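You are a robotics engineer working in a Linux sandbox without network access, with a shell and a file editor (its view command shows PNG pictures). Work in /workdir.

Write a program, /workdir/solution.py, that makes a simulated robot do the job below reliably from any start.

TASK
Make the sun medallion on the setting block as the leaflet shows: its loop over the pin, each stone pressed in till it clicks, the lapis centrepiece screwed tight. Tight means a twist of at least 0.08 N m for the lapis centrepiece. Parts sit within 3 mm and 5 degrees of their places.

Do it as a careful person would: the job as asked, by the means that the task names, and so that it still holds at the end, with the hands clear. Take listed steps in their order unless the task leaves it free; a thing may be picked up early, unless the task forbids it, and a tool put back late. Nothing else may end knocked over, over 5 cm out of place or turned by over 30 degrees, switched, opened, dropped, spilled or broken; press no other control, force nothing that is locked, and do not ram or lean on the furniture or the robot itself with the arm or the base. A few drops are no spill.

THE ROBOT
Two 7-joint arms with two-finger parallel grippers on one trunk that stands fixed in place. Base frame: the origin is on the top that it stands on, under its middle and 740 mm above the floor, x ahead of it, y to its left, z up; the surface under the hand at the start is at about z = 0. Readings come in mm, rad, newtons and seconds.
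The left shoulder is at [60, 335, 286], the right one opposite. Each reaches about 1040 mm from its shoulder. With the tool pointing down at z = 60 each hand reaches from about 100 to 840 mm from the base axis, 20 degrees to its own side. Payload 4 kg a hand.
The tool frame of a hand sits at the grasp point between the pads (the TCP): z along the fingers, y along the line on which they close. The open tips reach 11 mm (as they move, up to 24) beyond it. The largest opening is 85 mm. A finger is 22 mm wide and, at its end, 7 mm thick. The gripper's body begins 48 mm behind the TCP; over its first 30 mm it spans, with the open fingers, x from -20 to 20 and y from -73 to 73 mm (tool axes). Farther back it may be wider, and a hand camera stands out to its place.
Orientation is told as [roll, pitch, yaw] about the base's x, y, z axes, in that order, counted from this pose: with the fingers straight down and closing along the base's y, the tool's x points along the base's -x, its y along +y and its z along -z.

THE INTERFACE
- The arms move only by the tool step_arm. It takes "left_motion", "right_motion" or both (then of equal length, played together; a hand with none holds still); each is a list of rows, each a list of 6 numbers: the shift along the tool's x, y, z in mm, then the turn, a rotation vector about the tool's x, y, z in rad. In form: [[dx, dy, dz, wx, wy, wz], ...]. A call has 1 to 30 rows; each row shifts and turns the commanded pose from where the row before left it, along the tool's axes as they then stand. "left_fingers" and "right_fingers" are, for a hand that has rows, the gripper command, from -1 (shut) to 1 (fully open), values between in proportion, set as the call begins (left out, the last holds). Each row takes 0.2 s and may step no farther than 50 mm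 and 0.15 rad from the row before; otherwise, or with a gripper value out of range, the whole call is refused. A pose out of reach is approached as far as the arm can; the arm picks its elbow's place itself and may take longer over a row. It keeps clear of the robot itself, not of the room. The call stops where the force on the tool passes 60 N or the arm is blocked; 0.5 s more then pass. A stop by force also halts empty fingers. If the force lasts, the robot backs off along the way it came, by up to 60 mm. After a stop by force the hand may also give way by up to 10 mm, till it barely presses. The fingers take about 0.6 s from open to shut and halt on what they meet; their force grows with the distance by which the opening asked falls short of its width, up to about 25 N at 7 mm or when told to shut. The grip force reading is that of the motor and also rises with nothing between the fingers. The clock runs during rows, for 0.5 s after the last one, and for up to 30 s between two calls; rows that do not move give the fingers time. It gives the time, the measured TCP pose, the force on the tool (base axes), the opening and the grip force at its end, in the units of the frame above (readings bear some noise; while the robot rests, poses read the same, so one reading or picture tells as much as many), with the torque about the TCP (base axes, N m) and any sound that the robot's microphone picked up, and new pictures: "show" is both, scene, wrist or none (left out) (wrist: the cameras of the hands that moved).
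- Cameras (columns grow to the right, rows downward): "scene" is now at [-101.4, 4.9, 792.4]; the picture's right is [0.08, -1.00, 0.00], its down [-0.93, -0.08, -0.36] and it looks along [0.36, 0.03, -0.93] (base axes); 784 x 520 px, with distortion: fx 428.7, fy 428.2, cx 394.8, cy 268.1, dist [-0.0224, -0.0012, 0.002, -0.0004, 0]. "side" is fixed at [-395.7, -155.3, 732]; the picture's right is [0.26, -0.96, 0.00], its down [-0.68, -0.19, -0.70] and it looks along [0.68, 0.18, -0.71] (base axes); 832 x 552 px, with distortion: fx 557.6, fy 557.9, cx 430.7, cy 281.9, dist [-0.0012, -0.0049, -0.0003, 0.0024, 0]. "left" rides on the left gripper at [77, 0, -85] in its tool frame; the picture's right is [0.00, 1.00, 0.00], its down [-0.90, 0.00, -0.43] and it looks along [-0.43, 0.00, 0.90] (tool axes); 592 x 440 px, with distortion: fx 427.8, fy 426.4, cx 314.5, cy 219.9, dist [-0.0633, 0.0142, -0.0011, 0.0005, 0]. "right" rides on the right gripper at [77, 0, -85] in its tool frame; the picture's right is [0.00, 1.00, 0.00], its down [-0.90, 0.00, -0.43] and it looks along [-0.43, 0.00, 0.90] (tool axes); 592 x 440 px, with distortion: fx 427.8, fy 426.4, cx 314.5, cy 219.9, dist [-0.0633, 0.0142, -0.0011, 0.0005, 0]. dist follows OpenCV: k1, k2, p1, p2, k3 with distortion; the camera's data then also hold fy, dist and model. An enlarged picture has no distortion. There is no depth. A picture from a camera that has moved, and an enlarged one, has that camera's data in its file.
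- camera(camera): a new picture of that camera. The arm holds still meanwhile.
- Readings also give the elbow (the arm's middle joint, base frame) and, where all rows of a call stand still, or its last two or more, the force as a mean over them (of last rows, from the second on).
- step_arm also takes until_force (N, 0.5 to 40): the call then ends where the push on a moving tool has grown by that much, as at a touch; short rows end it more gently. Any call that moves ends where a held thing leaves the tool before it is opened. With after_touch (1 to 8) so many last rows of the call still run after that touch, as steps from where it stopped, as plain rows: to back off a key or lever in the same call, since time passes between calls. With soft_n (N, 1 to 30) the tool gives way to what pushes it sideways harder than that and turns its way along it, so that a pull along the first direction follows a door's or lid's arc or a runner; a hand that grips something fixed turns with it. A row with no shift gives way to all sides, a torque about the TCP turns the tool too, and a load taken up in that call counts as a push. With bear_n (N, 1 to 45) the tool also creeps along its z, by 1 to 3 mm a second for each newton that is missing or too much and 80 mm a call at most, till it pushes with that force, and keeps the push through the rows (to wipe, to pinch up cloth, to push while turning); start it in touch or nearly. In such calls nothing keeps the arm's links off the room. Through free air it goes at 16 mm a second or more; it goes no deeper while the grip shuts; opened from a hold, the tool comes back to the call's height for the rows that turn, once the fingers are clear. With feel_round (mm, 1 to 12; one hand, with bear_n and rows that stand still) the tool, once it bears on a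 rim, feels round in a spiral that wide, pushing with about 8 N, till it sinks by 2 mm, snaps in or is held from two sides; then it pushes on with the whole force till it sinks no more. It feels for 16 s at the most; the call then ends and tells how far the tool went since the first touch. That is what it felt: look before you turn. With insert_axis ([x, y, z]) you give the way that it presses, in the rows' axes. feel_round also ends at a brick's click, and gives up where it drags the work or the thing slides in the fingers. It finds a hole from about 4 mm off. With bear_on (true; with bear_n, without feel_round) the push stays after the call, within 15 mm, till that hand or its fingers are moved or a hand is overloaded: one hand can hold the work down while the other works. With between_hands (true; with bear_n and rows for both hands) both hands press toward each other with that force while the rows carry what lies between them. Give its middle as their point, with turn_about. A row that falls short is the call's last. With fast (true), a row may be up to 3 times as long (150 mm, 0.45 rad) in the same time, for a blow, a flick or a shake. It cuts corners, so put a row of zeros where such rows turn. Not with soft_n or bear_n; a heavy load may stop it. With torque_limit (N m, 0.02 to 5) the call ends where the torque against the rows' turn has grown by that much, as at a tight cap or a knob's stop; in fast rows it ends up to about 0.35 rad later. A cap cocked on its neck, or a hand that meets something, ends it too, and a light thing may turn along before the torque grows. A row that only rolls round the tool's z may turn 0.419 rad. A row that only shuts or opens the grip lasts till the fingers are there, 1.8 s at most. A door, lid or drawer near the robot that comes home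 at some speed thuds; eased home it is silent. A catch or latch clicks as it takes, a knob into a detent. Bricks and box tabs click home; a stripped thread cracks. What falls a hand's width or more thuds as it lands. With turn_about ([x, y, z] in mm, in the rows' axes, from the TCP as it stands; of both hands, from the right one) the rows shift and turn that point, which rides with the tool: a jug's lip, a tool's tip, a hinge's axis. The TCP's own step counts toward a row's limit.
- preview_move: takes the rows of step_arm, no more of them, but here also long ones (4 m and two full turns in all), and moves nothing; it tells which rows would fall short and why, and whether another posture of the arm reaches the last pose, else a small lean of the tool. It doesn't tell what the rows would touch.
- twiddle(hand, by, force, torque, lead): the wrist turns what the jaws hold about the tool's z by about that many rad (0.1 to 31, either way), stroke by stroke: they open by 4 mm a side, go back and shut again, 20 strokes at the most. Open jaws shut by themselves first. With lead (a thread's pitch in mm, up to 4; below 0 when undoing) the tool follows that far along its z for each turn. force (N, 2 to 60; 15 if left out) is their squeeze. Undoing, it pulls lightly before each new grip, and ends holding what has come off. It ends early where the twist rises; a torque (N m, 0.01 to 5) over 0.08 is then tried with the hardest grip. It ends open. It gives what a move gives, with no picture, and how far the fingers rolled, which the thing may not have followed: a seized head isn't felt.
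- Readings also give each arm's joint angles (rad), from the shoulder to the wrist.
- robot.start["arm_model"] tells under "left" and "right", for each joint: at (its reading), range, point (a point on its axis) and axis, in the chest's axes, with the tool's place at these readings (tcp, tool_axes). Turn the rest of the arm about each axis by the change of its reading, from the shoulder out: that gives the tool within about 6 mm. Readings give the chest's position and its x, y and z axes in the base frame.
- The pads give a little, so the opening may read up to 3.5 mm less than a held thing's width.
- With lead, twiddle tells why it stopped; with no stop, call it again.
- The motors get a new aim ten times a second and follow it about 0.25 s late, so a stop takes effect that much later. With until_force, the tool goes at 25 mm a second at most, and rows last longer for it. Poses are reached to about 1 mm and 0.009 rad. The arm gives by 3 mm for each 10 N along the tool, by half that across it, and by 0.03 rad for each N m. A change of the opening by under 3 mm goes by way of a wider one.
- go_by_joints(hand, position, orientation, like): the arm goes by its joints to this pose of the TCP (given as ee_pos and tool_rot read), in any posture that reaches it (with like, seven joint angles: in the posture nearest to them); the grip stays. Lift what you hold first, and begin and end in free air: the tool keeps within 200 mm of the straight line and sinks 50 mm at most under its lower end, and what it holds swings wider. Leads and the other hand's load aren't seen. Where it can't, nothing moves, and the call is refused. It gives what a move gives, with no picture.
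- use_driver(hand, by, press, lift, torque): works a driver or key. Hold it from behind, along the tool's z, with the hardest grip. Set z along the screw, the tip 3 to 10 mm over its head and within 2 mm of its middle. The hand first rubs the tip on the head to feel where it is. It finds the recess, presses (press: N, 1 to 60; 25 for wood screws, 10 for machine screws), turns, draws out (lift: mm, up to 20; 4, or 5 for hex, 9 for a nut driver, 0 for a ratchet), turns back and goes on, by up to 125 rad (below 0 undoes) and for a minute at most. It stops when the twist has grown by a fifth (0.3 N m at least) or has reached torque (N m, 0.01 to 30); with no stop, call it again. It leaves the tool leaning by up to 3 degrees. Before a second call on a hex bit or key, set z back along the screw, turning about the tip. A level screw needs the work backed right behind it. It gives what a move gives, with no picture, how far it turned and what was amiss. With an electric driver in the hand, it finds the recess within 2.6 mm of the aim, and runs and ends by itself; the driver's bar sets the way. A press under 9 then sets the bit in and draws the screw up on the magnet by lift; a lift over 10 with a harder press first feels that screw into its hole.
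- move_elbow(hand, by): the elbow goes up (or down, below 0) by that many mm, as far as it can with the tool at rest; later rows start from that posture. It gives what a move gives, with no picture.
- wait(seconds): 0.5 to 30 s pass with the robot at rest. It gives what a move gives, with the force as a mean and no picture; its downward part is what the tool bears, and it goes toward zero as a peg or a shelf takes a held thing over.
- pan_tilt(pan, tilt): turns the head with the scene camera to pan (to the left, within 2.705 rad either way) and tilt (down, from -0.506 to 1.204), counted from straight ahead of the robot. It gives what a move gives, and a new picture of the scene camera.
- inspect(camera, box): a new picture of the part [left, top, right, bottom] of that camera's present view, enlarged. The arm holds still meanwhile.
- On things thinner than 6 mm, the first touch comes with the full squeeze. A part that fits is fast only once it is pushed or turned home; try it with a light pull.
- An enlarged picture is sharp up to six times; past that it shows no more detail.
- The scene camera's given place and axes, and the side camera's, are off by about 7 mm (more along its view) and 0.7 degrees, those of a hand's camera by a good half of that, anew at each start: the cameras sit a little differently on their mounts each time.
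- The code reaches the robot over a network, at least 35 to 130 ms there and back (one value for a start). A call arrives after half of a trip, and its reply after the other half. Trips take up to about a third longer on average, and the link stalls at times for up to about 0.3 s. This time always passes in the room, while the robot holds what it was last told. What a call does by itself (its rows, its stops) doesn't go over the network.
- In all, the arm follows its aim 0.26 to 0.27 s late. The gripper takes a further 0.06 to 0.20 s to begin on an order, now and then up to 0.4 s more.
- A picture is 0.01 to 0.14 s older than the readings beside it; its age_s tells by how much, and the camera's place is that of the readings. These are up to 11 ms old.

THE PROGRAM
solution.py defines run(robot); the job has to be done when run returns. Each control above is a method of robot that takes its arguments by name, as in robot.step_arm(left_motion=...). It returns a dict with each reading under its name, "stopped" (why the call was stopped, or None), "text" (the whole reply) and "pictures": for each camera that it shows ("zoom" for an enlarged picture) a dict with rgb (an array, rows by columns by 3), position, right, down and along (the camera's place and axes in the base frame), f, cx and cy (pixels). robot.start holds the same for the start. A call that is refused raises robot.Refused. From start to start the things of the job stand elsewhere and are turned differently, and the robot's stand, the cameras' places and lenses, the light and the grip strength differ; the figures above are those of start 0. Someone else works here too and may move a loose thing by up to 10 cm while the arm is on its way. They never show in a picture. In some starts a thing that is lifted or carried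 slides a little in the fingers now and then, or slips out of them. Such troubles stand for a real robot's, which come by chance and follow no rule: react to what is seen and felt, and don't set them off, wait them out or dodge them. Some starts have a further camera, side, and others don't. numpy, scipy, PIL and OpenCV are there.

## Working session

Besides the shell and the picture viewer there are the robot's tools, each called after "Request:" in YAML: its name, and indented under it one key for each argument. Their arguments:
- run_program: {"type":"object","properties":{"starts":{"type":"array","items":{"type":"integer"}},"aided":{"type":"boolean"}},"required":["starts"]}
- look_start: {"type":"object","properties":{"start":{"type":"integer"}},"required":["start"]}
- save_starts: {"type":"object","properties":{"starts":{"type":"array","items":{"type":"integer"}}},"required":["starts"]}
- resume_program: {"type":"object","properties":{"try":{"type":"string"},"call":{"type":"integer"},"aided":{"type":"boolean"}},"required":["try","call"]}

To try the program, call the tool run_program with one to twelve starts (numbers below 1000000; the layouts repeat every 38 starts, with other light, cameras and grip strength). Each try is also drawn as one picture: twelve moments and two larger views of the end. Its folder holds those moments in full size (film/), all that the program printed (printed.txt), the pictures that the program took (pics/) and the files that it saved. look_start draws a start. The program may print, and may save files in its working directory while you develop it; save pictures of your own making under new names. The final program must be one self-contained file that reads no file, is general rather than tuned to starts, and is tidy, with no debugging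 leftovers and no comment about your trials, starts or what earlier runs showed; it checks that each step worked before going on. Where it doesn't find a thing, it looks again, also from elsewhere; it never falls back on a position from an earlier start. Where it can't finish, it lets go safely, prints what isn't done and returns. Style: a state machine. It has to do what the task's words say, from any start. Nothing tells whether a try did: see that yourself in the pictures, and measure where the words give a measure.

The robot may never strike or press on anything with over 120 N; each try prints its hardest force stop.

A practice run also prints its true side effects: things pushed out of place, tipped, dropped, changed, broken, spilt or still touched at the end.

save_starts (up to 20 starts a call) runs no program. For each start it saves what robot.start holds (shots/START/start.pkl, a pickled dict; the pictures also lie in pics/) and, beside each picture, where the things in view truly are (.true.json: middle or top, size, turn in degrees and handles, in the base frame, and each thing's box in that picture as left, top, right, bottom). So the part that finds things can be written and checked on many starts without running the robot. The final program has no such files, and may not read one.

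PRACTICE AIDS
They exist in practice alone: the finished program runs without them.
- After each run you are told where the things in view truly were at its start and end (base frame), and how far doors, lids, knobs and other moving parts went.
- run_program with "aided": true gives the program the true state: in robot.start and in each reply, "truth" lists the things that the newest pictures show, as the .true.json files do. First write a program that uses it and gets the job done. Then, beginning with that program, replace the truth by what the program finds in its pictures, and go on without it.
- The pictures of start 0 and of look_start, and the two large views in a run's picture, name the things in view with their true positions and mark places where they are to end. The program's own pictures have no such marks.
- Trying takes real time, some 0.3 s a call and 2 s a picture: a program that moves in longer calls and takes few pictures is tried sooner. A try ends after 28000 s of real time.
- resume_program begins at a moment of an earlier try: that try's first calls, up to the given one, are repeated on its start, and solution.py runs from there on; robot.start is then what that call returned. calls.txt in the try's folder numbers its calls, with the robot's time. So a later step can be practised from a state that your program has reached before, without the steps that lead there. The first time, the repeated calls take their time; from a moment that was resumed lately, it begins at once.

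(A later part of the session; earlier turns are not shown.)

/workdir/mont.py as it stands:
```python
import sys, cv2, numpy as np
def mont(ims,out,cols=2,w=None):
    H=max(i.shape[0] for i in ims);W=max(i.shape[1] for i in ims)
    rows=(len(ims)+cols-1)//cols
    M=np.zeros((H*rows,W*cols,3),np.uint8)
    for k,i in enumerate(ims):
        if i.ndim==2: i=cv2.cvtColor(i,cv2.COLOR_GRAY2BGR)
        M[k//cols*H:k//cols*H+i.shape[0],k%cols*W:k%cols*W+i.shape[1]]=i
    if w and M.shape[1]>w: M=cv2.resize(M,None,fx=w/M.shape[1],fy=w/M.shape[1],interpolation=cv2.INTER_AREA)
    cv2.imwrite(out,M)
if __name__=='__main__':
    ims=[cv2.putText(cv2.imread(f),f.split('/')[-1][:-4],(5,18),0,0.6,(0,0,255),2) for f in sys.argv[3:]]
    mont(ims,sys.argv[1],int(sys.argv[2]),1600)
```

```bash
cd /workdir; cat runs/014_start10/trace.txt | cut -c1-260 | head -230
```

```text
[0] == survey ('plate', None)
[0]    pic 0 head
[0]      > find_block [435.  60.  46.]
[1]   go_by r t5.1 p[185.4, -298.1, 439.6] r[0.002, -0.002, -0.78] F[0.2, -0.3, 0.4] T[0.0, -0.03, -0.01] g85.1/0.0 q7 1.993   
[2]   go_by l t8.0 p[185.6, 298.1, 439.6] r[0.0, 0.002, 0.782] F[0.0, 0.1, -0.2] T[-0.04, 0.06, 0.05] g85.1/0.0 q7 1.993   
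[2] == look_from_head ('plate', None)
[3]    pic 1 head
[3]      > find_plate ([413.5 297.    0. ] 1.518 0.005)
[3]      > find_gems ((carnelian [ 439.99 -258.68    0.  ]) (carnelian [355.39  89.83   0.  ]) (amethyst [237.51 -61.78   0.  ]) (amethyst [388.78 150.95   0.  ]) (lapis [318.47  32.34   0.  ]) (turquoise [ 451.19 -102.35    0.  ]) (turquoise [396.58 -37.67   
[3] == calibrate ('plate', None)
[4]   go_by r t22.3 p[397.1, 28.6, 184.7] r[0.004, 0.002, 1.848] F[-0.4, 0.1, -0.3] T[-0.02, -0.01, 0.02] g85.1/0.0 q7 -2.087   
[5]   step_ r t23.0 p[397.2, 28.5, 184.9] r[0.004, 0.002, 1.848] F[0.3, -0.6, -0.4] T[-0.01, -0.01, -0.02] g85.1/0.1 q7 -2.087   
[6]    pic 2 calibrate
[6]      > find_block [435.  57.  46.]
[7]   go_by r t27.8 p[430.7, 81.7, 130.1] r[0.0, -0.002, -3.039] F[0.6, 0.1, 0.2] T[0.01, 0.03, 0.0] g85.1/0.1 q7 -0.74   
[8]   step_ r t28.6 p[430.6, 81.7, 130.3] r[0.0, -0.002, -3.041] F[0.9, 0.0, -0.1] T[-0.01, 0.04, -0.03] g85.1/0.0 q7 -0.74   
[9]    pic 3 calibrate
[10]   go_by r t33.3 p[391.5, 83.9, 195.7] r[0.005, 0.003, -1.639] F[-1.0, 0.0, 0.7] T[0.04, 0.0, 0.0] g85.1/0.1 q7 0.595   
[11]   step_ r t34.1 p[391.5, 83.9, 195.4] r[0.004, 0.002, -1.641] F[-0.3, 0.1, 0.1] T[0.03, -0.03, 0.03] g85.1/0.1 q7 0.595   
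[12]    pic 4 calibrate
[13]   go_by r t39.2 p[441.1, 81.2, 135.0] r[-0.001, 0.002, -0.236] F[-0.5, -0.1, -0.5] T[0.02, 0.0, 0.02] g85.1/0.0 q7 2.082   
[14]   step_ r t40.0 p[441.1, 81.2, 135.1] r[-0.001, 0.002, -0.238] F[0.4, 0.6, 0.4] T[0.0, -0.01, 0.0] g85.1/0.0 q7 2.082   
[15]    pic 5 calibrate
[15]      > fit_mount ([-1.47  5.52 -5.3  -0.    0.01  0.  ] [434.71  65.63  46.  ] 0.833)
[15]      > find_pins (-0.001 2.754)
[15]      > find_gems ((carnelian [351.79  94.03   0.  ]) (amethyst [245.63 -55.34   0.  ]) (amethyst [389.38 156.75   0.  ]) (lapis [317.31  36.28   0.  ]) (turquoise [398.4  -33.75   0.  ]))
[15]      > find_gems ((amethyst [390.33 153.29   0.  ]) (lapis [315.06  33.87   0.  ]) (turquoise [397.92 -34.58   0.  ]))
[15]      > find_gems ((carnelian [355.63  92.06   0.  ]) (amethyst [390.86 152.69   0.  ]) (lapis [317.94  33.14   0.  ]) (turquoise [452.6  -98.07   0.  ]) (turquoise [398.15 -34.79   0.  ]) (howlite [369.33 -82.34   0.  ]))
[15]      > find_gems ((amethyst [391.06 153.05   0.  ]) (turquoise [452.67 -97.59   0.  ]) (turquoise [398.7 -34.2   0. ]) (howlite [330.88 -39.48   0.  ]) (howlite [539.35 219.12   0.  ]))
[15] == calibrate ('plate', None)
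[16]   go_by r t44.3 p[186.0, -297.9, 439.5] r[0.002, 0.002, -0.78] F[0.0, 0.6, 0.9] T[0.03, 0.02, -0.01] g85.1/0.0 q7 1.99   
[17]   go_by l t47.7 p[397.4, 97.9, 185.1] r[0.0, 0.002, 0.431] F[0.4, 0.3, -0.1] T[0.02, 0.01, -0.01] g85.1/0.0 q7 2.101   
[18]   step_ l t48.5 p[397.4, 98.1, 185.5] r[0.0, 0.002, 0.431] F[0.9, -0.7, 0.4] T[0.0, -0.01, 0.02] g85.1/0.1 q7 2.103   
[19]    pic 6 calibrate
[20]   go_by l t53.3 p[458.8, 74.4, 130.3] r[0.004, -0.003, 1.824] F[0.9, -0.5, -0.6] T[0.02, -0.01, -0.01] g85.1/0.1 q7 0.738   
[21]   step_ l t54.1 p[458.7, 74.4, 130.4] r[0.002, -0.003, 1.822] F[0.7, 0.2, 0.1] T[0.01, 0.02, 0.02] g85.1/0.1 q7 0.74   
[22]    pic 7 calibrate
[23]   go_by l t58.7 p[454.9, 111.9, 195.2] r[0.003, 0.004, -3.059] F[-0.1, 0.6, -0.5] T[0.01, -0.01, 0.01] g85.1/0.1 q7 -0.579   
[24]   step_ l t59.5 p[454.9, 112.0, 195.0] r[0.003, 0.002, -3.059] F[-1.0, 0.0, 0.2] T[0.0, -0.02, 0.04] g85.1/0.0 q7 -0.579   
[25]    pic 8 calibrate
[26]   go_by l t64.7 p[459.8, 63.2, 135.2] r[-0.002, 0.002, -1.658] F[-1.1, 0.1, 0.4] T[0.01, 0.0, -0.05] g85.1/0.1 q7 -2.051   
[27]   step_ l t65.4 p[459.7, 63.3, 135.2] r[-0.002, 0.002, -1.658] F[0.0, 0.0, 0.2] T[-0.01, 0.01, -0.02] g85.1/0.1 q7 -2.051   
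[28]    pic 9 calibrate
[28]      > fit_mount ([ 0.47  1.15 -1.29 -0.   -0.01  0.01] [435.16  65.49  46.  ] 0.841)
[28]      > find_pins (0.001 2.879)
[28]      > find_gems ((carnelian [356.23  92.48   0.  ]) (amethyst [391.09 153.13   0.  ]) (turquoise [398.96 -34.31   0.  ]))
[28]      > find_gems ((howlite [364.08 -29.65   0.  ]) (howlite [339.86  14.56   0.  ]) (howlite [331.64  88.33   0.  ]))
[28]      > find_gems ((amethyst [390.41 153.35   0.  ]) (lapis [315.58  33.63   0.  ]) (turquoise [398.36 -34.72   0.  ]))
[28]      > find_gems ((carnelian [351.5   93.41   0.  ]) (amethyst [390.48 150.34   0.  ]) (lapis [316.22  32.08   0.  ]) (turquoise [453.12 -98.61   0.  ]) (turquoise [397.79 -37.64   0.  ]) (howlite [368.41 -83.21   0.  ]))
[28] == find ('plate', None)
[28] == approach ('plate', None)
[28]      > choose_grip left [413.21 302.63  28.48] [  0.   0. -45.] gap 27.0
[29]   step_ l t68.4 p[459.8, 63.3, 135.2] r[-0.002, 0.002, -1.658] F[-0.8, 0.2, -0.4] T[0.01, 0.0, 0.03] g26.9/0.1 q7 -2.051 {'left_fingers': -0.3647058823529412}  
[30]   go_by l t70.6 p[413.2, 302.6, 108.3] r[0.002, -0.002, -0.785] F[-0.8, -0.1, 0.0] T[0.0, -0.01, 0.01] g26.9/0.2 q7 -2.436   
[31]    pic 10 look_round
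[31]      > find_gems ()
[31]      > find_plate ([416.21 298.63   0.  ] 1.536 0.023)
[31]      > fit_plate ([415.85 297.71   0.  ] [ 0.    0.   87.66] 1.0)
[31]      > choose_grip left [415.85 297.71  28.48] [  0.   0. -45.] gap 27.0
[31] == grasp ('plate', None)
[32]   step_ l t72.4 p[416.9, 296.9, 53.0] r[0.004, 0.0, -0.787] F[0.5, 0.1, -0.2] T[0.01, 0.01, -0.02] g26.9/0.0 q7 -2.442 {'left_fingers': -0.3647058823529412}  
[33]    pic 11 measure_loose
[33]      > fit_plate ([415.84 297.94   0.  ] [ 0.    0.   87.71] 0.935)
[34]   step_ l t75.7 p[415.7, 297.8, 29.3] r[0.004, 0.0, -0.787] F[0.5, 0.3, -0.1] T[-0.05, -0.02, 0.01] g26.9/0.1 q7 -2.433 {'until_force': 4.0}  
[35]   step_ l t77.7 p[415.6, 297.8, 29.3] r[0.002, 0.0, -0.787] F[-0.1, -0.9, 0.5] T[-0.04, -0.02, -0.1] g15.6/22.0 q7 -2.433 {'left_fingers': -1.0}  
[36]   step_ l t79.1 p[416.4, 297.7, 53.2] r[0.004, 0.0, -0.787] F[0.5, -0.8, -2.4] T[-0.03, 0.02, 0.01] g15.6/21.7 q7 -2.428   
[37]   step_ l t80.7 p[405.5, 297.5, 110.3] r[0.004, 0.0, -0.787] F[-0.5, 0.0, -2.4] T[0.01, 0.0, 0.0] g15.6/22.0 q7 -2.454   
[37] == lay_plate ('plate', None)
[38]   go_by l t84.4 p[435.0, 65.4, 102.9] r[0.005, 0.0, -2.319] F[-0.6, -0.4, -1.9] T[0.0, -0.02, -0.01] g15.6/21.7 q7 -1.429   
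[39]   step_ l t85.2 p[435.0, 65.8, 102.6] r[0.004, 0.0, -2.319] F[-0.3, -0.3, -2.7] T[0.03, 0.03, 0.01] g15.6/22.0 q7 -1.429   
[40]    pic 12 measure_held_plate
[40]      > fit_plate ([434.89  65.29  73.03] [ 0.35 -0.17 -0.04] 0.797)
[41]   step_ l t86.9 p[435.0, 66.6, 87.4] r[0.009, -0.007, -2.32] F[-0.2, -0.6, -2.5] T[0.03, 0.0, 0.01] g15.6/22.1 q7 -1.419   
[42]   step_ l t89.2 p[435.1, 65.8, 75.3] r[0.009, -0.007, -2.318] F[-0.1, -0.4, -2.3] T[-0.02, 0.02, 0.01] g15.6/22.0 q7 -1.419 {'until_force': 4.0} stopped in row 9 (left hand): touch 
[43]    pic 13 measure_held_plate
[43]      > fit_plate ([434.99  65.44  46.26] [0.17 0.   0.03] 0.951)
[44]   step_ l t91.5 p[435.2, 65.7, 75.3] r[0.009, -0.007, -2.32] F[0.6, 0.0, -0.6] T[-0.01, -0.02, -0.02] g27.1/0.0 q7 -1.417 {'left_fingers': -0.3647058823529412}  
[45]   step_ l t93.2 p[435.2, 65.4, 115.4] r[0.009, -0.007, -2.32] F[-0.3, 0.2, 0.1] T[-0.01, 0.0, 0.0] g27.1/0.0 q7 -1.419   
[46]    pic 14 lay_plate
[46]      > fit_plate ([434.87  65.3   46.  ] [0.   0.   0.07] 0.971)
[46] == find ('carnelian', 22.5)
[46] == approach ('carnelian', 22.5)
[46]      > choose_grip right [345.7   94.96  29.38] [  0.   0. -15.] gap 26.0
[47]   step_ r t95.8 p[186.4, -297.7, 439.5] r[0.002, 0.002, -0.78] F[-0.3, -0.2, -0.1] T[-0.02, 0.01, 0.0] g26.5/0.0 q7 1.99 {'right_fingers': -0.388235294117647}  
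[48]   go_by l t99.5 p[185.3, 298.1, 440.0] r[0.002, -0.002, -2.079] F[-0.3, 0.6, 0.3] T[0.0, 0.03, -0.05] g27.1/0.0 q7 -1.388   
[49]   go_by r t103.1 p[345.2, 94.8, 109.0] r[0.002, -0.003, -0.26] F[0.3, -0.6, 0.0] T[0.01, -0.03, 0.02] g26.5/0.1 q7 1.902   
[50]    pic 15 look_round
[50]      > find_gems ((carnelian [356.04  92.8    0.  ]) (amethyst [391.08 153.18   0.  ]) (lapis [320.11  33.78   0.  ]) (howlite [239.11  -6.1    0.  ]))
[50]      > choose_grip right [350.25  94.36  29.38] [  0.   0. -15.] gap 22.0
[50] == grasp ('carnelian', 22.5)
[51]   step_ r t105.2 p[349.9, 95.0, 48.3] r[0.0, 0.005, -0.26] F[-0.7, -1.0, 0.7] T[0.02, 0.02, 0.0] g22.1/0.0 q7 1.908 {'right_fingers': -0.48235294117647054}  
[52]    pic 16 measure_loose
[52]      > fit_gem ([356.92  92.48   0.  ] 1.638)
[52]      > kind_at carnelian
[53]   step_ r t107.8 p[351.0, 94.1, 29.9] r[0.0, 0.005, -0.26] F[1.2, -0.7, -0.5] T[-0.03, 0.01, 0.03] g22.1/0.1 q7 1.908 {'until_force': 4.0}  
[54]   step_ r t109.8 p[351.0, 94.1, 29.8] r[0.0, 0.005, -0.26] F[-0.5, -0.4, 0.0] T[0.01, 0.01, 0.03] g15.7/20.9 q7 1.908 {'right_fingers': -1.0}  
[55]   step_ r t111.6 p[351.5, 93.8, 109.4] r[0.002, 0.004, -0.26] F[-0.4, 0.2, 0.0] T[0.05, -0.02, -0.05] g15.7/21.4 q7 1.927   
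[55] == carry_gem ('carnelian', 22.5)
[56]   go_by r t113.0 p[462.3, 81.0, 108.9] r[0.0, 0.005, -0.26] F[-1.2, -0.1, -0.5] T[-0.02, -0.03, 0.02] g15.7/21.1 q7 2.082   
[56] == press_stone ('carnelian', 22.5)
[57]   step_ r t114.6 p[462.1, 81.0, 87.9] r[0.0, 0.005, -0.26] F[0.7, -0.1, 0.3] T[-0.03, -0.01, 0.04] g15.7/21.9 q7 2.079   
[58]    pic 17 misfit
[58]      > fit_plate ([435.24  65.82  46.  ] [ 0.    0.   -0.04] 0.833)
[58]      > fit_gem ([467.43  80.29  58.1 ] 1.588)
[58]      > misfit [ 1.45 -0.56  0.  ]
[59]   step_ r t115.7 p[463.1, 80.9, 85.8] r[0.0, 0.005, -0.26] F[-0.6, 1.4, -0.3] T[0.01, 0.01, 0.01] g15.7/21.7 q7 2.08   
[60]   step_ r t117.7 p[463.6, 80.6, 78.7] r[0.0, 0.005, -0.26] F[-0.1, -0.2, 0.6] T[-0.01, 0.01, -0.02] g15.7/21.8 q7 2.079 {'until_force': 6.0} stopped in row 7 (right hand): touch ['heard: snap']
[61]   step_ r t119.9 p[463.5, 80.6, 78.6] r[0.0, 0.005, -0.26] F[-0.9, -0.4, 1.1] T[0.03, 0.0, 0.01] g21.6/0.0 q7 2.079 {'right_fingers': -0.48235294117647054}  
[62]   step_ r t121.1 p[464.1, 80.0, 111.1] r[0.0, 0.004, -0.26] F[0.1, -0.2, 0.3] T[0.03, 0.01, -0.03] g21.6/0.1 q7 2.077   
[62] == find ('carnelian', -22.5)
[62] == approach ('carnelian', -22.5)
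[62]      > choose_grip right [ 439.7  -253.05   29.38] [  0.   0. -15.] gap 27.0
[63]   go_by r t123.7 p[440.0, -253.6, 109.6] r[0.002, 0.004, -0.262] F[-0.3, -0.2, 0.1] T[-0.02, 0.04, -0.01] g21.6/0.0 q7 2.691   
[64]    pic 18 look_round
[64]      > find_gems ((carnelian [ 441.84 -253.46    0.  ]) (howlite [ 391.05 -267.74    0.  ]))
[64]      > choose_grip right [ 441.84 -253.46   29.38] [  0.   0. -15.] gap 27.0
[64] == grasp ('carnelian', -22.5)
[65]   step_ r t125.6 p[441.8, -253.7, 48.5] r[0.002, -0.001, -0.26] F[0.6, -0.4, 0.4] T[0.05, 0.01, 0.0] g26.7/0.1 q7 2.677 {'right_fingers': -0.3647058823529412}  
[66]    pic 19 measure_loose
[66]      > fit_gem ([ 442.16 -253.3     0.  ] 1.371)
[66]      > kind_at carnelian
[67]   step_ r t128.2 p[441.0, -253.3, 30.0] r[0.0, -0.001, -0.26] F[0.1, -0.6, -0.4] T[0.0, 0.04, -0.01] g26.7/0.1 q7 2.697 {'until_force': 4.0}  
[68]   step_ r t130.4 p[440.9, -253.3, 30.0] r[0.002, -0.001, -0.26] F[-0.6, -0.5, -0.3] T[-0.03, 0.02, -0.03] g15.4/21.8 q7 2.697 {'right_fingers': -1.0}  
[69]   step_ r t132.2 p[441.1, -253.0, 110.2] r[0.002, -0.001, -0.26] F[0.1, 0.2, 1.2] T[0.0, 0.0, 0.0] g15.4/21.6 q7 2.677   
[69] == carry_gem ('carnelian', -22.5)
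[70]   go_by r t137.6 p[468.1, 53.4, 109.9] r[0.002, 0.002, -1.305] F[0.0, 0.3, 1.0] T[0.01, -0.02, -0.05] g15.4/21.2 q7 1.1   
[70] == press_stone ('carnelian', -22.5)
[71]   step_ r t139.2 p[467.2, 53.5, 88.4] r[0.002, 0.002, -1.305] F[-0.1, 0.4, -0.8] T[0.01, 0.03, 0.02] g15.4/22.3 q7 1.098   
[72]    pic 20 misfit
[72]      > fit_plate ([434.96  65.33  46.  ] [0.   0.   0.13] 0.79)
[72]      > fit_gem ([467.66  52.45  58.4 ] 1.432)
[72]      > misfit [ 0.96 -0.97  0.  ]
[73]   step_ r t141.5 p[468.3, 52.5, 78.8] r[0.002, 0.002, -1.305] F[0.1, -0.3, 1.0] T[-0.01, -0.01, 0.02] g15.4/21.9 q7 1.098 {'until_force': 6.0} stopped in row 8 (right hand): touch ['heard: snap']
[74]   step_ r t143.7 p[468.3, 52.5, 78.8] r[0.002, 0.002, -1.305] F[-0.5, -0.8, 0.5] T[-0.01, 0.02, -0.04] g22.1/0.1 q7 1.098 {'right_fingers': -0.48235294117647054}  
[75]   step_ r t144.9 p[467.7, 52.2, 110.8] r[0.002, 0.002, -1.305] F[0.0, -0.2, 0.9] T[-0.02, 0.01, 0.01] g21.6/0.1 q7 1.094   
[75] == find ('howlite', 67.5)
[75] == approach ('howlite', 67.5)
[75]      > choose_grip right [330.88 -39.48  29.38] [  0.   0. -75.] gap 27.0
[76]   go_by r t147.2 p[330.9, -39.6, 109.3] r[0.003, 0.002, -1.305] F[0.3, -0.1, -0.5] T[0.04, 0.02, 0.04] g21.6/0.0 q7 1.009   
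[77]    pic 21 look_round
[77]      > find_gems ((amethyst [240.4  -58.43   0.  ]) (lapis [319.32  31.95   0.  ]) (turquoise [397.88 -34.95   0.  ]))
[77] == find ('howlite', 67.5)
[77] == peer_at ('howlite', 67.5)
[78]   go_by r t148.8 p[323.7, -26.7, 158.3] r[0.005, -0.002, -1.046] F[-0.3, -1.2, 0.3] T[0.03, -0.01, 0.0] g21.6/0.0 q7 1.234   
[79]    pic 22 look_round
[79]      > find_gems ((amethyst [241.38 -58.6    0.  ]) (lapis [320.23  33.75   0.  ]) (turquoise [398.94 -35.29   0.  ]) (howlite [371.29 -81.89   0.  ]))
[79] == approach ('howlite', 67.5)
[79]      > choose_grip right [371.29 -81.89  29.38] [  0.   0. -60.] gap 27.0
[80]   go_by r t150.2 p[371.2, -81.6, 109.2] r[-0.002, 0.0, -1.047] F[-0.3, 0.3, 0.0] T[0.03, -0.01, 0.0] g21.6/0.1 q7 1.419   
[81]    pic 23 look_round
[81]      > find_gems ((turquoise [398.77 -35.33   0.  ]) (howlite [370.55 -81.24   0.  ]))
[81]      > choose_grip right [370.55 -81.24  29.38] [  0.   0. -60.] gap 27.0
[81] == grasp ('howlite', 67.5)
[82]   step_ r t152.2 p[370.8, -81.6, 47.7] r[0.0, -0.002, -1.047] F[0.0, 0.4, -0.2] T[0.0, -0.01, -0.01] g27.1/0.0 q7 1.407 {'right_fingers': -0.3647058823529412}  
[83]    pic 24 measure_loose
[83]      > fit_gem ([369.83 -80.04   0.  ] 1.785)
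[83]      > kind_at howlite
[84]   step_ r t154.8 p[369.9, -80.6, 28.9] r[0.0, -0.002, -1.047] F[-1.0, -0.3, 0.0] T[0.01, -0.02, 0.0] g27.1/0.0 q7 1.4 {'until_force': 4.0}  
[85]   step_ r t156.8 p[369.8, -80.5, 28.9] r[0.0, -0.002, -1.047] F[-1.0, -0.4, 0.2] T[0.02, -0.03, -0.01] g15.3/21.9 q7 1.398 {'right_fingers': -1.0}  
[86]   step_ r t158.6 p[370.2, -80.1, 110.6] r[0.0, -0.002, -1.049] F[0.8, 0.0, -0.3] T[-0.02, 0.03, 0.01] g15.3/22.0 q7 1.393   
[86] == carry_gem ('howlite', 67.5)
[87]   go_by r t159.9 p[370.2, -79.9, 170.9] r[-0.003, 0.003, -1.185] F[-0.2, -0.1, 0.5] T[-0.03, 0.01, 0.0] g15.3/21.8 q7 1.283   
[88]   go_by r t162.2 p[448.8, 98.2, 108.1] r[-0.002, 0.003, -1.047] F[-0.2, -0.5, 0.8] T[0.01, -0.01, 0.0] g15.3/21.8 q7 1.253   
[88] == press_stone ('howlite', 67.5)
[89]   step_ r t163.8 p[449.0, 98.3, 87.0] r[0.0, 0.003, -1.047] F[0.1, 0.5, -0.2] T[0.01, 0.0, 0.02] g15.3/21.5 q7 1.25   
[90]    pic 25 misfit
[90]      > fit_plate ([434.97  66.2   46.  ] [0.   0.   0.36] 0.775)
[90]      > fit_gem ([449.23  98.58  58.1 ] 1.583)
[90]      > misfit [-0.54  1.34  0.  ]
[91]   step_ r t164.9 p[447.8, 99.6, 84.5] r[-0.002, 0.003, -1.047] F[1.2, 0.5, 0.5] T[0.04, -0.01, 0.05] g15.3/21.4 q7 1.248   
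[92]   step_ r t166.9 p[448.9, 99.3, 77.8] r[0.0, 0.003, -1.047] F[0.5, -0.1, 0.1] T[0.0, -0.02, 0.03] g15.3/21.7 q7 1.246 {'until_force': 6.0} stopped in row 7 (right hand): touch ['heard: snap']
[93]   step_ r t168.9 p[448.8, 100.2, 78.1] r[0.0, 0.003, -1.047] F[0.6, 0.2, 0.3] T[0.02, -0.03, -0.05] g21.5/0.1 q7 1.246 {'right_fingers': -0.48235294117647054}  
[94]   step_ r t170.1 p[448.9, 100.6, 110.5] r[0.0, 0.003, -1.047] F[-0.5, -0.3, -0.8] T[0.0, 0.0, 0.0] g21.5/0.1 q7 1.243   
[94] == find ('howlite', -67.5)
[94] == approach ('howlite', -67.5)
[94]      > choose_grip right [ 391.05 -267.74   29.38] [  0.   0. -60.] gap 27.0
[95]   go_by r t173.1 p[390.6, -268.1, 109.6] r[0.0, 0.004, -1.049] F[-0.3, -0.5, 0.0] T[-0.05, 0.0, 0.0] g21.5/0.0 q7 1.883   
[96]    pic 26 look_round
[96]      > find_gems ((howlite [ 390.8  -268.17    0.  ]))
[96]      > choose_grip right [ 390.8  -268.17   29.38] [  0.   0. -60.] gap 27.0
[96] == grasp ('howlite', -67.5)
[97]   step_ r t175.0 p[391.0, -269.0, 48.3] r[0.0, 0.004, -1.049] F[0.0, 0.5, -0.2] T[-0.03, -0.01, 0.01] g26.9/0.0 q7 1.864 {'right_fingers': -0.3647058823529412}  
[98]    pic 27 measure_loose
[98]      > fit_gem ([ 390.4  -267.45    0.  ] 1.842)
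[98]      > kind_at howlite
[99]   step_ r t177.7 p[391.2, -267.0, 29.7] r[-0.002, 0.004, -1.049] F[-0.3, -0.1, -0.1] T[-0.04, 0.0, 0.02] g26.9/0.0 q7 1.852 {'until_force': 4.0}  
[100]   step_ r t179.9 p[391.2, -267.0, 29.7] r[0.0, 0.004, -1.049] F[0.0, 0.4, 0.1] T[0.01, -0.02, -0.03] g15.6/21.5 q7 1.852 {'right_fingers': -1.0}  
[101]   step_ r t181.7 p[389.7, -268.9, 109.3] r[0.0, 0.004, -1.049] F[-0.2, 0.0, -0.6] T[0.03, -0.01, 0.02] g15.6/21.5 q7 1.895   
[101] == carry_gem ('howlite', -67.5)
[102]   go_by r t184.7 p[448.5, 33.7, 109.9] r[-0.003, -0.001, 0.26] F[0.5, -0.2, -0.1] T[-0.05, -0.03, 0.03] g15.6/21.5 q7 2.639   
[102] == press_stone ('howlite', -67.5)
[103]   step_ r t186.2 p[448.4, 34.2, 88.9] r[-0.002, -0.001, 0.258] F[0.6, 0.4, -0.5] T[0.01, 0.01, 0.02] g15.6/21.6 q7 2.634   
[104]    pic 28 misfit
[104]      > fit_plate ([435.21  66.2   46.  ] [0.   0.   0.29] 0.871)
[104]      > fit_gem ([449.18  34.64  59.2 ] 1.366)
[104]      > misfit [ 0.13 -2.    0.  ]
[105]   step_ r t187.3 p[448.5, 31.7, 86.5] r[-0.002, -0.001, 0.258] F[-0.7, 0.3, -0.1] T[0.0, 0.0, 0.01] g15.6/22.0 q7 2.635   
[106]   step_ r t189.4 p[448.6, 31.9, 78.4] r[-0.003, -0.001, 0.258] F[0.3, -1.7, 0.7] T[-0.02, -0.01, 0.04] g15.6/21.8 q7 2.632 {'until_force': 6.0} stopped in row 7 (right hand): touch ['heard: snap']
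[107]   step_ r t191.3 p[448.6, 32.0, 78.4] r[-0.003, -0.001, 0.258] F[-0.7, 0.1, 0.1] T[0.0, -0.01, -0.03] g21.6/0.0 q7 2.632 {'right_fingers': -0.48235294117647054}  
[108]   step_ r t192.5 p[448.7, 32.1, 110.9] r[-0.003, -0.001, 0.258] F[-0.4, 0.2, -0.1] T[-0.01, 0.01, -0.01] g22.2/0.1 q7 2.628   
[108] == find ('turquoise', 112.5)
[108] == approach ('turquoise', 112.5)
[108]      > choose_grip right [398.77 -35.33  29.38] [  0.   0. -90.] gap 27.0
[109]   go_by r t198.5 p[398.7, -34.9, 109.5] r[0.0, -0.002, -1.567] F[0.5, 0.5, -0.4] T[0.03, -0.01, -0.01] g21.9/0.0 q7 0.853   
[110]    pic 29 look_round
[110]      > find_gems ((lapis [317.6   33.93   0.  ]) (turquoise [398.62 -35.01   0.  ]))
[110]      > choose_grip right [398.62 -35.01  29.38] [  0.   0. -90.] gap 27.0
[110] == grasp ('turquoise', 112.5)
[111]   step_ r t200.4 p[398.4, -35.4, 48.2] r[0.0, -0.002, -1.567] F[0.6, -0.4, 0.6] T[0.02, 0.02, -0.04] g26.7/0.0 q7 0.846 {'right_fingers': -0.3647058823529412}  
[112]    pic 30 measure_loose
[112]      > fit_gem ([398.62 -35.01   0.  ] 1.431)
[112]      > kind_at turquoise
[113]   step_ r t203.1 p[398.3, -34.6, 29.0] r[0.0, -0.002, -1.567] F[0.5, -0.3, -0.4] T[0.03, 0.0, -0.05] g26.7/0.1 q7 0.843 {'until_force': 4.0}  
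[114]   step_ r t205.1 p[398.6, -34.5, 29.1] r[0.0, -0.002, -1.567] F[0.4, -0.2, -0.5] T[0.0, 0.04, 0.01] g16.0/21.5 q7 0.843 {'right_fingers': -1.0}  
[115]   step_ r t206.9 p[397.8, -35.2, 109.4] r[0.0, -0.002, -1.567] F[0.1, 0.2, -0.4] T[-0.02, 0.01, 0.01] g16.0/21.8 q7 0.84   
[115] == carry_gem ('turquoise', 112.5)
[116]   go_by r t208.8 p[421.1, 100.5, 108.9] r[0.0, -0.004, -1.567] F[-0.4, 1.1, 0.9] T[-0.02, 0.03, -0.02] g16.0/21.7 q7 0.684   
[116] == press_stone ('turquoise', 112.5)
[117]   step_ r t210.4 p[420.8, 99.7, 87.3] r[0.0, -0.002, -1.567] F[0.5, 0.4, -0.6] T[0.02, -0.01, -0.01] g16.0/21.8 q7 0.682   
[118]    pic 31 misfit
[118]      > fit_plate ([435.21  66.07  46.  ] [0.   0.   0.34] 0.898)
[118]      > fit_gem ([421.14  99.27  58.2 ] 1.406)
[118]      > misfit [-0.07  0.34  0.  ]
[119]   step_ r t212.7 p[421.0, 100.1, 78.2] r[-0.002, -0.002, -1.567] F[0.6, 0.1, 0.4] T[0.03, 0.07, 0.01] g16.0/21.9 q7 0.681 {'until_force': 6.0} stopped in row 8 (right hand): touch ['heard: snap']
[120]   step_ r t214.7 p[421.0, 100.1, 78.2] r[-0.002, -0.002, -1.567] F[-0.9, -0.6, 0.1] T[0.0, -0.01, 0.02] g21.6/0.0 q7 0.681 {'right_fingers': -0.48235294117647054}  ['heard: pop']
[121]   step_ r t215.9 p[420.4, 100.3, 109.6] r[-0.002, -0.002, -1.567] F[0.1, 0.6, 0.4] T[0.01, -0.01, -0.01] g21.6/0.0 q7 0.679   
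[121] == find ('turquoise', -112.5)
[121] == approach ('turquoise', -112.5)
[121]      > choose_grip right [453.12 -98.61  29.38] [  0.   0. -90.] gap 27.0
[122]   go_by r t217.7 p[453.1, -99.0, 109.8] r[0.0, 0.0, -1.567] F[-0.1, -0.3, 0.7] T[-0.05, 0.02, 0.03] g21.6/0.0 q7 1.018   
```

View /workdir/runs/014_start10/film.png

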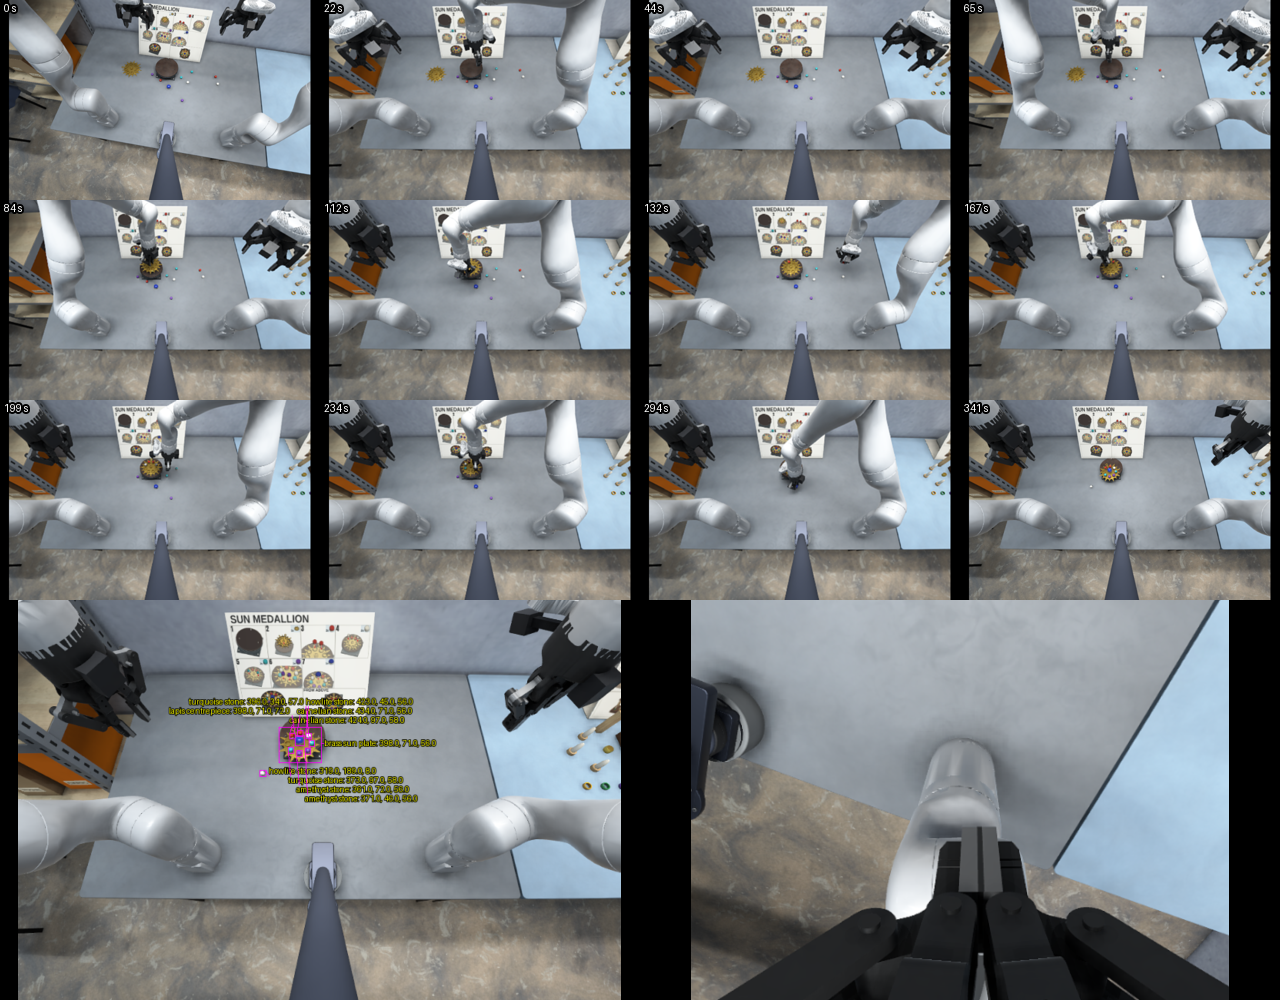

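```bash
cd /workdir; cat runs/014_start10/trace.txt | cut -c1-400 | tail -n +231 | sed 's/F\[/ F[/; s/T\[[^]]*\] //' 
```

```text
[123]    pic 32 look_round
[123]      > find_gems ((turquoise [453.01 -98.45   0.  ]))
[123]      > choose_grip right [453.01 -98.45  29.38] [  0.   0. -90.] gap 27.0
[123] == grasp ('turquoise', -112.5)
[124]   step_ r t219.7 p[453.9, -99.4, 49.1] r[-0.002, -0.002, -1.567]  F[0.3, 0.2, -0.5] g26.8/0.1 q7 1.007 {'right_fingers': -0.3647058823529412}  
[125]    pic 33 measure_loose
[125]      > fit_gem ([453.41 -98.61   0.  ] 1.401)
[125]      > kind_at turquoise
[126]   step_ r t222.3 p[452.8, -99.0, 29.8] r[-0.002, -0.002, -1.567]  F[-0.3, 0.2, -0.7] g26.8/0.1 q7 1.002 {'until_force': 4.0}  
[127]   step_ r t224.3 p[452.8, -99.0, 29.8] r[-0.002, -0.002, -1.567]  F[0.3, 0.4, -0.1] g15.6/21.7 q7 1.002 {'right_fingers': -1.0}  
[128]   step_ r t226.1 p[452.8, -99.7, 109.6] r[-0.002, -0.002, -1.567]  F[0.3, 0.0, -0.6] g15.6/22.3 q7 1.023   
[128] == carry_gem ('turquoise', -112.5)
[129]   go_by r t227.7 p[421.2, 32.6, 109.4] r[-0.002, -0.002, -1.567]  F[0.0, 0.0, 0.2] g15.6/21.5 q7 0.763   
[129] == press_stone ('turquoise', -112.5)
[130]   step_ r t229.2 p[420.3, 31.4, 88.9] r[-0.002, -0.002, -1.567]  F[0.2, 0.3, -0.5] g15.6/21.9 q7 0.759   
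[131]    pic 34 misfit
[131]      > fit_plate ([436.15  66.17  46.  ] [ 0.    0.   -1.14] 0.699)
[131]      > fit_gem ([420.44  31.23  59.1 ] 1.474)
[131]      > misfit [1.12 1.6  0.  ]
[132]   step_ r t230.3 p[421.3, 32.4, 86.1] r[-0.002, -0.002, -1.567]  F[0.0, 0.2, -0.3] g15.6/21.9 q7 0.759   
[133]   step_ r t232.4 p[421.4, 32.5, 78.5] r[-0.002, -0.002, -1.567]  F[0.0, 0.4, 0.2] g15.6/21.5 q7 0.757 {'until_force': 6.0} stopped in row 7 (right hand): touch ['heard: snap']
[134]   step_ r t234.3 p[421.0, 32.4, 78.6] r[-0.002, -0.002, -1.567]  F[-2.3, 0.0, 1.0] g21.7/0.1 q7 0.757 {'right_fingers': -0.48235294117647054}  
[135]   step_ r t235.5 p[420.9, 32.6, 111.2] r[0.0, 0.0, -1.567]  F[0.0, -0.1, -0.5] g21.8/0.1 q7 0.757   
[135] == find ('amethyst', 157.5)
[135] == approach ('amethyst', 157.5)
[135]      > choose_grip right [241.38 -58.6   29.38] [  0.   0. -90.] gap 27.0
[136]   go_by r t237.9 p[240.9, -58.7, 109.3] r[0.0, -0.002, -1.567]  F[0.3, -0.4, 0.1] g21.7/0.1 q7 0.56   
[137]    pic 35 look_round
[137]      > find_gems ((amethyst [240.55 -59.23   0.  ]))
[137]      > choose_grip right [240.55 -59.23  29.38] [  0.   0. -90.] gap 27.0
[137] == grasp ('amethyst', 157.5)
[138]   step_ r t239.9 p[241.1, -60.2, 50.1] r[-0.002, -0.002, -1.567]  F[-0.5, 0.3, -0.6] g26.7/0.0 q7 0.545 {'right_fingers': -0.3647058823529412}  
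[139]    pic 36 measure_loose
[139]      > fit_gem ([241.11 -58.27   0.  ] 1.287)
[139]      > kind_at amethyst
[140]   step_ r t242.6 p[241.8, -57.9, 29.4] r[-0.002, -0.002, -1.567]  F[0.0, 0.1, -0.2] g26.7/0.0 q7 0.536 {'until_force': 4.0}  
[141]   step_ r t244.8 p[242.0, -58.2, 30.6] r[-0.002, -0.002, -1.567]  F[-0.1, 0.8, 2.2] g16.1/21.9 q7 0.536 {'right_fingers': -1.0}  
[142]   step_ r t246.5 p[241.6, -58.6, 109.7] r[0.0, 0.0, -1.567]  F[-0.5, 0.2, -0.8] g16.1/21.7 q7 0.574   
[142] == carry_gem ('amethyst', 157.5)
[143]   go_by r t249.2 p[403.4, 79.9, 110.2] r[0.0, -0.002, -2.351]  F[0.2, 0.9, 0.0] g16.1/21.9 q7 -0.089   
[143] == press_stone ('amethyst', 157.5)
[144]   step_ r t250.8 p[403.8, 81.1, 90.1] r[0.0, -0.002, -2.36]  F[0.3, 0.1, 0.5] g16.1/21.5 q7 -0.098   
[145]    pic 37 misfit
[145]      > fit_plate ([435.76  66.13  46.  ] [ 0.    0.   -0.96] 0.885)
[145]      > fit_gem ([403.22  80.57  59.5 ] 1.429)
[145]      > misfit [-0.85  0.06  0.  ]
[146]   step_ r t251.9 p[403.0, 81.3, 87.9] r[0.0, -0.002, -2.36]  F[-0.3, 0.4, 0.4] g16.1/22.4 q7 -0.099   
[147]   step_ r t253.9 p[402.7, 80.8, 79.2] r[-0.002, 0.0, -2.36]  F[0.8, -0.1, -0.3] g16.1/21.7 q7 -0.098 {'until_force': 6.0} stopped in row 7 (right hand): touch ['heard: snap']
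[148]   step_ r t256.1 p[402.7, 80.8, 79.2] r[-0.002, 0.0, -2.36]  F[-0.4, 0.1, 0.8] g21.5/0.0 q7 -0.098 {'right_fingers': -0.48235294117647054}  
[149]   step_ r t257.3 p[402.9, 80.4, 112.5] r[-0.002, 0.0, -2.36]  F[-1.1, 0.6, 0.5] g21.5/0.2 q7 -0.098   
[149] == find ('amethyst', -157.5)
[149] == approach ('amethyst', -157.5)
[149]      > choose_grip right [391.08 153.18  29.38] [  0.   0. -60.] gap 27.0
[150]   go_by r t261.6 p[391.2, 153.1, 109.4] r[0.002, -0.003, -1.051]  F[0.7, -0.4, 0.2] g21.5/0.0 q7 1.11   
[151]    pic 38 look_round
[151]      > find_gems ((amethyst [391.02 152.73   0.  ]) (lapis [314.39  35.5    0.  ]))
[151]      > choose_grip right [391.02 152.73  29.38] [  0.   0. -60.] gap 27.0
[151] == grasp ('amethyst', -157.5)
[152]   step_ r t263.5 p[391.7, 150.7, 49.4] r[0.0, -0.003, -1.051]  F[0.0, 0.9, 0.3] g26.7/0.0 q7 1.105 {'right_fingers': -0.3647058823529412}  
[153]    pic 39 measure_loose
[153]      > fit_gem ([390.7  153.37   0.  ] 1.259)
[153]      > kind_at amethyst
[154]   step_ r t266.2 p[390.1, 153.7, 29.3] r[0.002, -0.003, -1.051]  F[0.0, 0.1, 0.6] g26.7/0.1 q7 1.098 {'until_force': 4.0}  
[155]   step_ r t268.4 p[390.1, 153.6, 29.3] r[0.002, -0.003, -1.051]  F[-0.3, -0.4, 0.4] g15.6/22.0 q7 1.098 {'right_fingers': -1.0}  
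[156]   step_ r t270.2 p[390.6, 153.4, 109.3] r[0.002, -0.003, -1.051]  F[1.3, 0.0, -0.1] g15.6/22.1 q7 1.108   
[156] == carry_gem ('amethyst', -157.5)
[157]   go_by r t271.7 p[401.5, 52.9, 109.3] r[-0.004, -0.002, -1.309]  F[-0.1, -0.2, 0.4] g15.6/22.3 q7 1.011   
[157] == press_stone ('amethyst', -157.5)
[158]   step_ r t273.3 p[401.5, 53.5, 86.8] r[-0.005, -0.002, -1.309]  F[-0.5, 0.1, -0.2] g15.6/22.5 q7 1.009   
[159]    pic 40 misfit
[159]      > fit_plate ([435.93  65.94  46.  ] [ 0.    0.   -0.76] 0.924)
[159]      > fit_gem ([401.91  52.13  57.5 ] 1.379)
[159]      > misfit [0.2  0.33 0.  ]
[160]   step_ r t274.4 p[401.4, 53.4, 85.9] r[-0.005, -0.002, -1.309]  F[0.3, 0.3, 0.3] g15.6/22.0 q7 1.009   
[161]   step_ r t276.4 p[401.8, 53.8, 78.0] r[-0.002, -0.002, -1.309]  F[0.2, -0.6, 0.0] g15.6/21.0 q7 1.005 {'until_force': 6.0} stopped in row 7 (right hand): touch ['heard: snap']
[162]   step_ r t278.6 p[400.7, 53.6, 78.1] r[-0.002, -0.002, -1.309]  F[-0.6, 0.0, -0.5] g21.3/0.0 q7 1.004 {'right_fingers': -0.48235294117647054}  
[163]   step_ r t279.8 p[401.3, 53.0, 111.1] r[-0.002, -0.002, -1.309]  F[0.0, 0.5, -0.8] g21.3/0.0 q7 1.002   
[163] == find ('lapis', None)
[163] == approach ('lapis', None)
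[163]      > choose_grip right [314.39  35.5   26.44] [  0.   0. -75.] gap 39.0
[164]   step_ r t282.2 p[401.7, 52.5, 111.1] r[-0.002, -0.002, -1.309]  F[0.6, 0.0, 0.5] g39.0/0.1 q7 1.002 {'right_fingers': -0.08235294117647063}  
[165]   go_by r t283.7 p[314.1, 36.0, 107.0] r[0.0, -0.002, -1.309]  F[0.4, 0.4, -0.2] g39.0/0.0 q7 0.869   
[166]    pic 41 look_round
[166]      > find_gems ((lapis [319.45  33.62   0.  ]))
[166]      > choose_grip right [319.45  33.62  26.44] [   0.    0. -120.] gap 39.0
[166]      > choose_grip right [319.45  33.62  26.44] [   0.    0. -120.] gap 39.0
[167]   go_by r t286.9 p[319.7, 33.6, 106.5] r[-0.004, 0.0, -2.093]  F[-0.4, 0.2, -0.2] g39.0/0.1 q7 0.101   
[168]    pic 42 look_round
[168]      > find_gems ((lapis [317.82  33.41   0.  ]))
[168]      > choose_grip right [317.82  33.41  26.44] [   0.    0. -120.] gap 39.0
[168] == grasp ('lapis', None)
[169]   step_ r t288.7 p[316.9, 33.5, 49.1] r[-0.004, 0.0, -2.091]  F[0.2, -0.2, 0.9] g39.0/0.0 q7 0.094 {'right_fingers': -0.08235294117647063}  
[170]    pic 43 measure_loose
[170]      > fit_gem ([318.54  34.61   0.  ] 1.375)
[170]      > kind_at lapis
[171]   step_ r t291.9 p[319.3, 35.0, 26.7] r[-0.004, 0.0, -2.091]  F[0.3, 0.2, 0.5] g39.0/0.1 q7 0.096 {'until_force': 4.0}  
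[172]   step_ r t293.9 p[319.3, 35.0, 26.5] r[-0.004, 0.0, -2.091]  F[0.1, 0.7, -0.3] g28.1/22.5 q7 0.096 {'right_fingers': -1.0}  
[173]   step_ r t295.7 p[319.1, 35.8, 107.0] r[-0.003, 0.0, -2.093]  F[-0.8, 0.1, -1.2] g28.1/21.3 q7 0.091   
[173] == carry_gem ('lapis', None)
[174]   go_by r t302.8 p[435.8, 65.0, 105.9] r[0.003, -0.002, 1.833]  F[0.2, 0.2, -0.8] g28.1/21.8 q7 -2.094   
[174] == start_thread ('lapis', None)
[175]   step_ r t304.2 p[435.7, 65.7, 97.9] r[0.002, -0.002, 1.835]  F[-0.2, -0.1, -0.7] g28.1/21.8 q7 -2.094   
[176]    pic 44 misfit
[176]      > fit_plate ([435.88  66.84  46.  ] [ 0.    0.   -0.95] 0.764)
[176]      > fit_gem ([435.37  67.49  71.4 ] 1.426)
[176]      > misfit [ 0.51 -0.65  0.  ]
[177]   step_ r t305.3 p[435.6, 64.8, 95.6] r[0.002, -0.003, 1.833]  F[-0.1, 0.2, -0.1] g28.1/21.8 q7 -2.093   
[178]   step_ r t307.2 p[436.3, 64.9, 88.5] r[0.002, -0.002, 1.835]  F[0.5, -0.8, -0.2] g28.1/21.9 q7 -2.093 {'until_force': 4.0} stopped in row 6 (right hand): touch 
[179]    pic 45 misfit
[179]      > fit_plate ([435.75  66.71  46.  ] [ 0.    0.   -0.93] 0.826)
[179]      > fit_gem ([435.82  66.65  62.  ] 1.733)
[179]      > misfit [-0.07  0.06  0.  ]
[180]   step_ r t310.8 p[433.1, 68.3, 94.9] r[0.0, -0.002, 0.026]  F[-0.4, -0.5, -0.7] g26.7/21.4 q7 -3.082 {'bear_n': 3.0, 'turn_about': [-1.758453936514913, -0.04399097792393909, 0.0]}  ['right hand out of reach, approached as far as the arm can: row 13 (row 13: joint 7 at its end (1 is at the shoulder); short by 0.0 mm and 0.017 rad)', 'heard: pop']
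[181]   step_ r t313.1 p[433.8, 66.7, 97.6] r[-0.002, 0.002, 0.028]  F[1.1, -0.4, -3.5] g26.7/21.7 q7 -3.061   
[182]   step_ r t314.5 p[433.9, 66.6, 92.0] r[-0.002, 0.002, 0.028]  F[0.6, 0.6, -3.5] g26.7/21.4 q7 -3.06 {'until_force': 4.0}  
[183]   step_ r t316.6 p[433.9, 66.6, 92.1] r[-0.002, 0.002, 0.026]  F[-0.3, -0.1, -0.3] g37.4/0.1 q7 -3.06 {'right_fingers': -0.12941176470588234}  
[183] == tighten ('lapis', None)
[184]   step_ r t317.8 p[435.4, 66.8, 88.8] r[-0.002, 0.002, 0.026]  F[1.0, 0.6, -0.6] g37.4/0.0 q7 -3.061   
[185]   twidd r t327.7 p[384.8, 76.2, 78.3] r[0.038, -0.092, -2.984]  F[-3.7, -3.5, 0.6] g26.9/21.3 q7 0.056 {'by': 25.0, 'force': 20.0, 'torque': 0.15, 'lead': 0.2} the force on the tool passed its limit at 60 N (the readings are from after the stop); the commanded pose is now the measured one ['stops so far: 1, the hardest at 60 N', 'stopped: the force on the tool passed its 
[186]   step_ r t329.2 p[437.2, 67.4, 90.6] r[0.035, -0.087, -2.983]  F[-0.6, 1.3, 0.8] g27.1/0.1 q7 0.068   ['heard: pop, pop', 'stops so far: 1, the hardest at 60 N']
[187]   twidd r t331.6 p[437.2, 67.4, 90.6] r[0.035, -0.085, -2.983]  F[-0.1, 0.6, -0.6] g0.3/17.2 q7 0.068 {'by': 25.0, 'force': 20.0, 'torque': 0.15, 'lead': 0.2} the jaws are shut, and hold nothing ['stops so far: 1, the hardest at 60 N', 'fingers rolled: 0.0', 'strokes: 0', 'stopped: the jaws are shut, and hold nothing']
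[188]   step_ r t332.8 p[436.0, 66.5, 89.6] r[0.035, -0.085, -2.983]  F[-0.2, 0.1, -0.1] g0.3/17.1 q7 0.072   ['stops so far: 1, the hardest at 60 N']
[189]   twidd r t334.9 p[435.9, 66.5, 89.5] r[0.035, -0.085, -2.983]  F[-0.6, -0.2, -0.6] g0.3/16.8 q7 0.072 {'by': 25.0, 'force': 20.0, 'torque': 0.15, 'lead': 0.2} the jaws are shut, and hold nothing ['stops so far: 1, the hardest at 60 N', 'fingers rolled: 0.0', 'strokes: 0', 'stopped: the jaws are shut, and hold nothing']
[189] !! Stopping: the lapis doesn't come tight
[189] == give_up ('lapis', None)
[190]   step_ r t336.1 p[436.2, 67.0, 115.4] r[0.035, -0.085, -2.983]  F[0.4, -0.2, -0.6] g0.3/17.3 q7 0.051   ['stops so far: 1, the hardest at 60 N']
[190] !! Not done: lapis
[191]   go_by r t340.8 p[186.0, -297.9, 440.2] r[-0.002, 0.0, -2.735]  F[0.3, 0.1, -0.5] g0.3/17.0 q7 0.059   ['stops so far: 1, the hardest at 60 N']
```

```bash
cd /workdir; cat lg.py; python3 lg.py 014_start10 4 17 20 25 28 31 34 37 40 43 44 45
```

```text
import pickle,cv2,sys,glob,numpy as np
from mont import mont
def load(r):
    f=glob.glob(f'/workdir/runs/{int(r):03d}_*/log.pkl')[0];L=pickle.load(open(f,'rb'))
    for l in L:
        if l['picture']['rgb'].ndim<3: l['picture']['rgb']=cv2.imdecode(l['picture']['rgb'],1)
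    return L
if __name__=='__main__':
    L=load(sys.argv[1]);idx=[int(a) for a in sys.argv[3:]] or range(len(L))
    mont([cv2.putText(L[i]['picture']['rgb'][:,:,::-1].copy(),f"{i} {L[i]['tag']} z{L[i]['place'][2]:.0f}",(5,18),0,0.6,(0,0,255),2) for i in idx],'v/a.png',int(sys.argv[2]),1700)Traceback (most recent call last):
  File "/workdir/lg.py", line 9, in <module>
    L=load(sys.argv[1]);idx=[int(a) for a in sys.argv[3:]] or range(len(L))
  File "/workdir/lg.py", line 4, in load
    f=glob.glob(f'/workdir/runs/{int(r):03d}_*/log.pkl')[0];L=pickle.load(open(f,'rb'))
                                 ~~~^^^
ValueError: invalid literal for int() with base 10: '014_start10'
```

```bash
cd /workdir; python3 lg.py 14 3 17 28 31 34 37 40 43 44 45; grep -n "twidd" runs/014_start10/trace.txt | head -1 | cut -c300-900; tail -15 runs/014_start10/calls.txt | cut -c1-250; ls runs/014_start10 runs/014_start10/film
```

```text
now the measured one ['stops so far: 1, the hardest at 60 N', 'stopped: the force on the tool passed its limit at 60 N (the readings are from after the stop); the commanded pose is now the measured one', 'fingers rolled: 0.0', 'strokes: 0']
177 305.3 s step_arm
178 307.2 s step_arm
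179 307.3 s camera
180 310.8 s step_arm
181 313.1 s step_arm
182 314.5 s step_arm
183 316.6 s step_arm
184 317.8 s step_arm
185 327.7 s twiddle
186 329.2 s step_arm
187 331.6 s twiddle
188 332.8 s step_arm
189 334.9 s twiddle
190 336.1 s step_arm
191 340.8 s go_by_joints
runs/014_start10:
calls.txt
film
film.png
first.pkl
job108.pkl
job121.pkl
job135.pkl
job149.pkl
job163.pkl
job28.pkl
job46.pkl
job62.pkl
job75.pkl
job77.pkl
job94.pkl
log.pkl
pics
printed.txt
solution.py
trace.txt

runs/014_start10/film:
00_0s.png
01_22s.png
02_44s.png
03_65s.png
04_84s.png
05_112s.png
06_132s.png
07_167s.png
08_199s.png
09_234s.png
10_294s.png
11_341s.png
```

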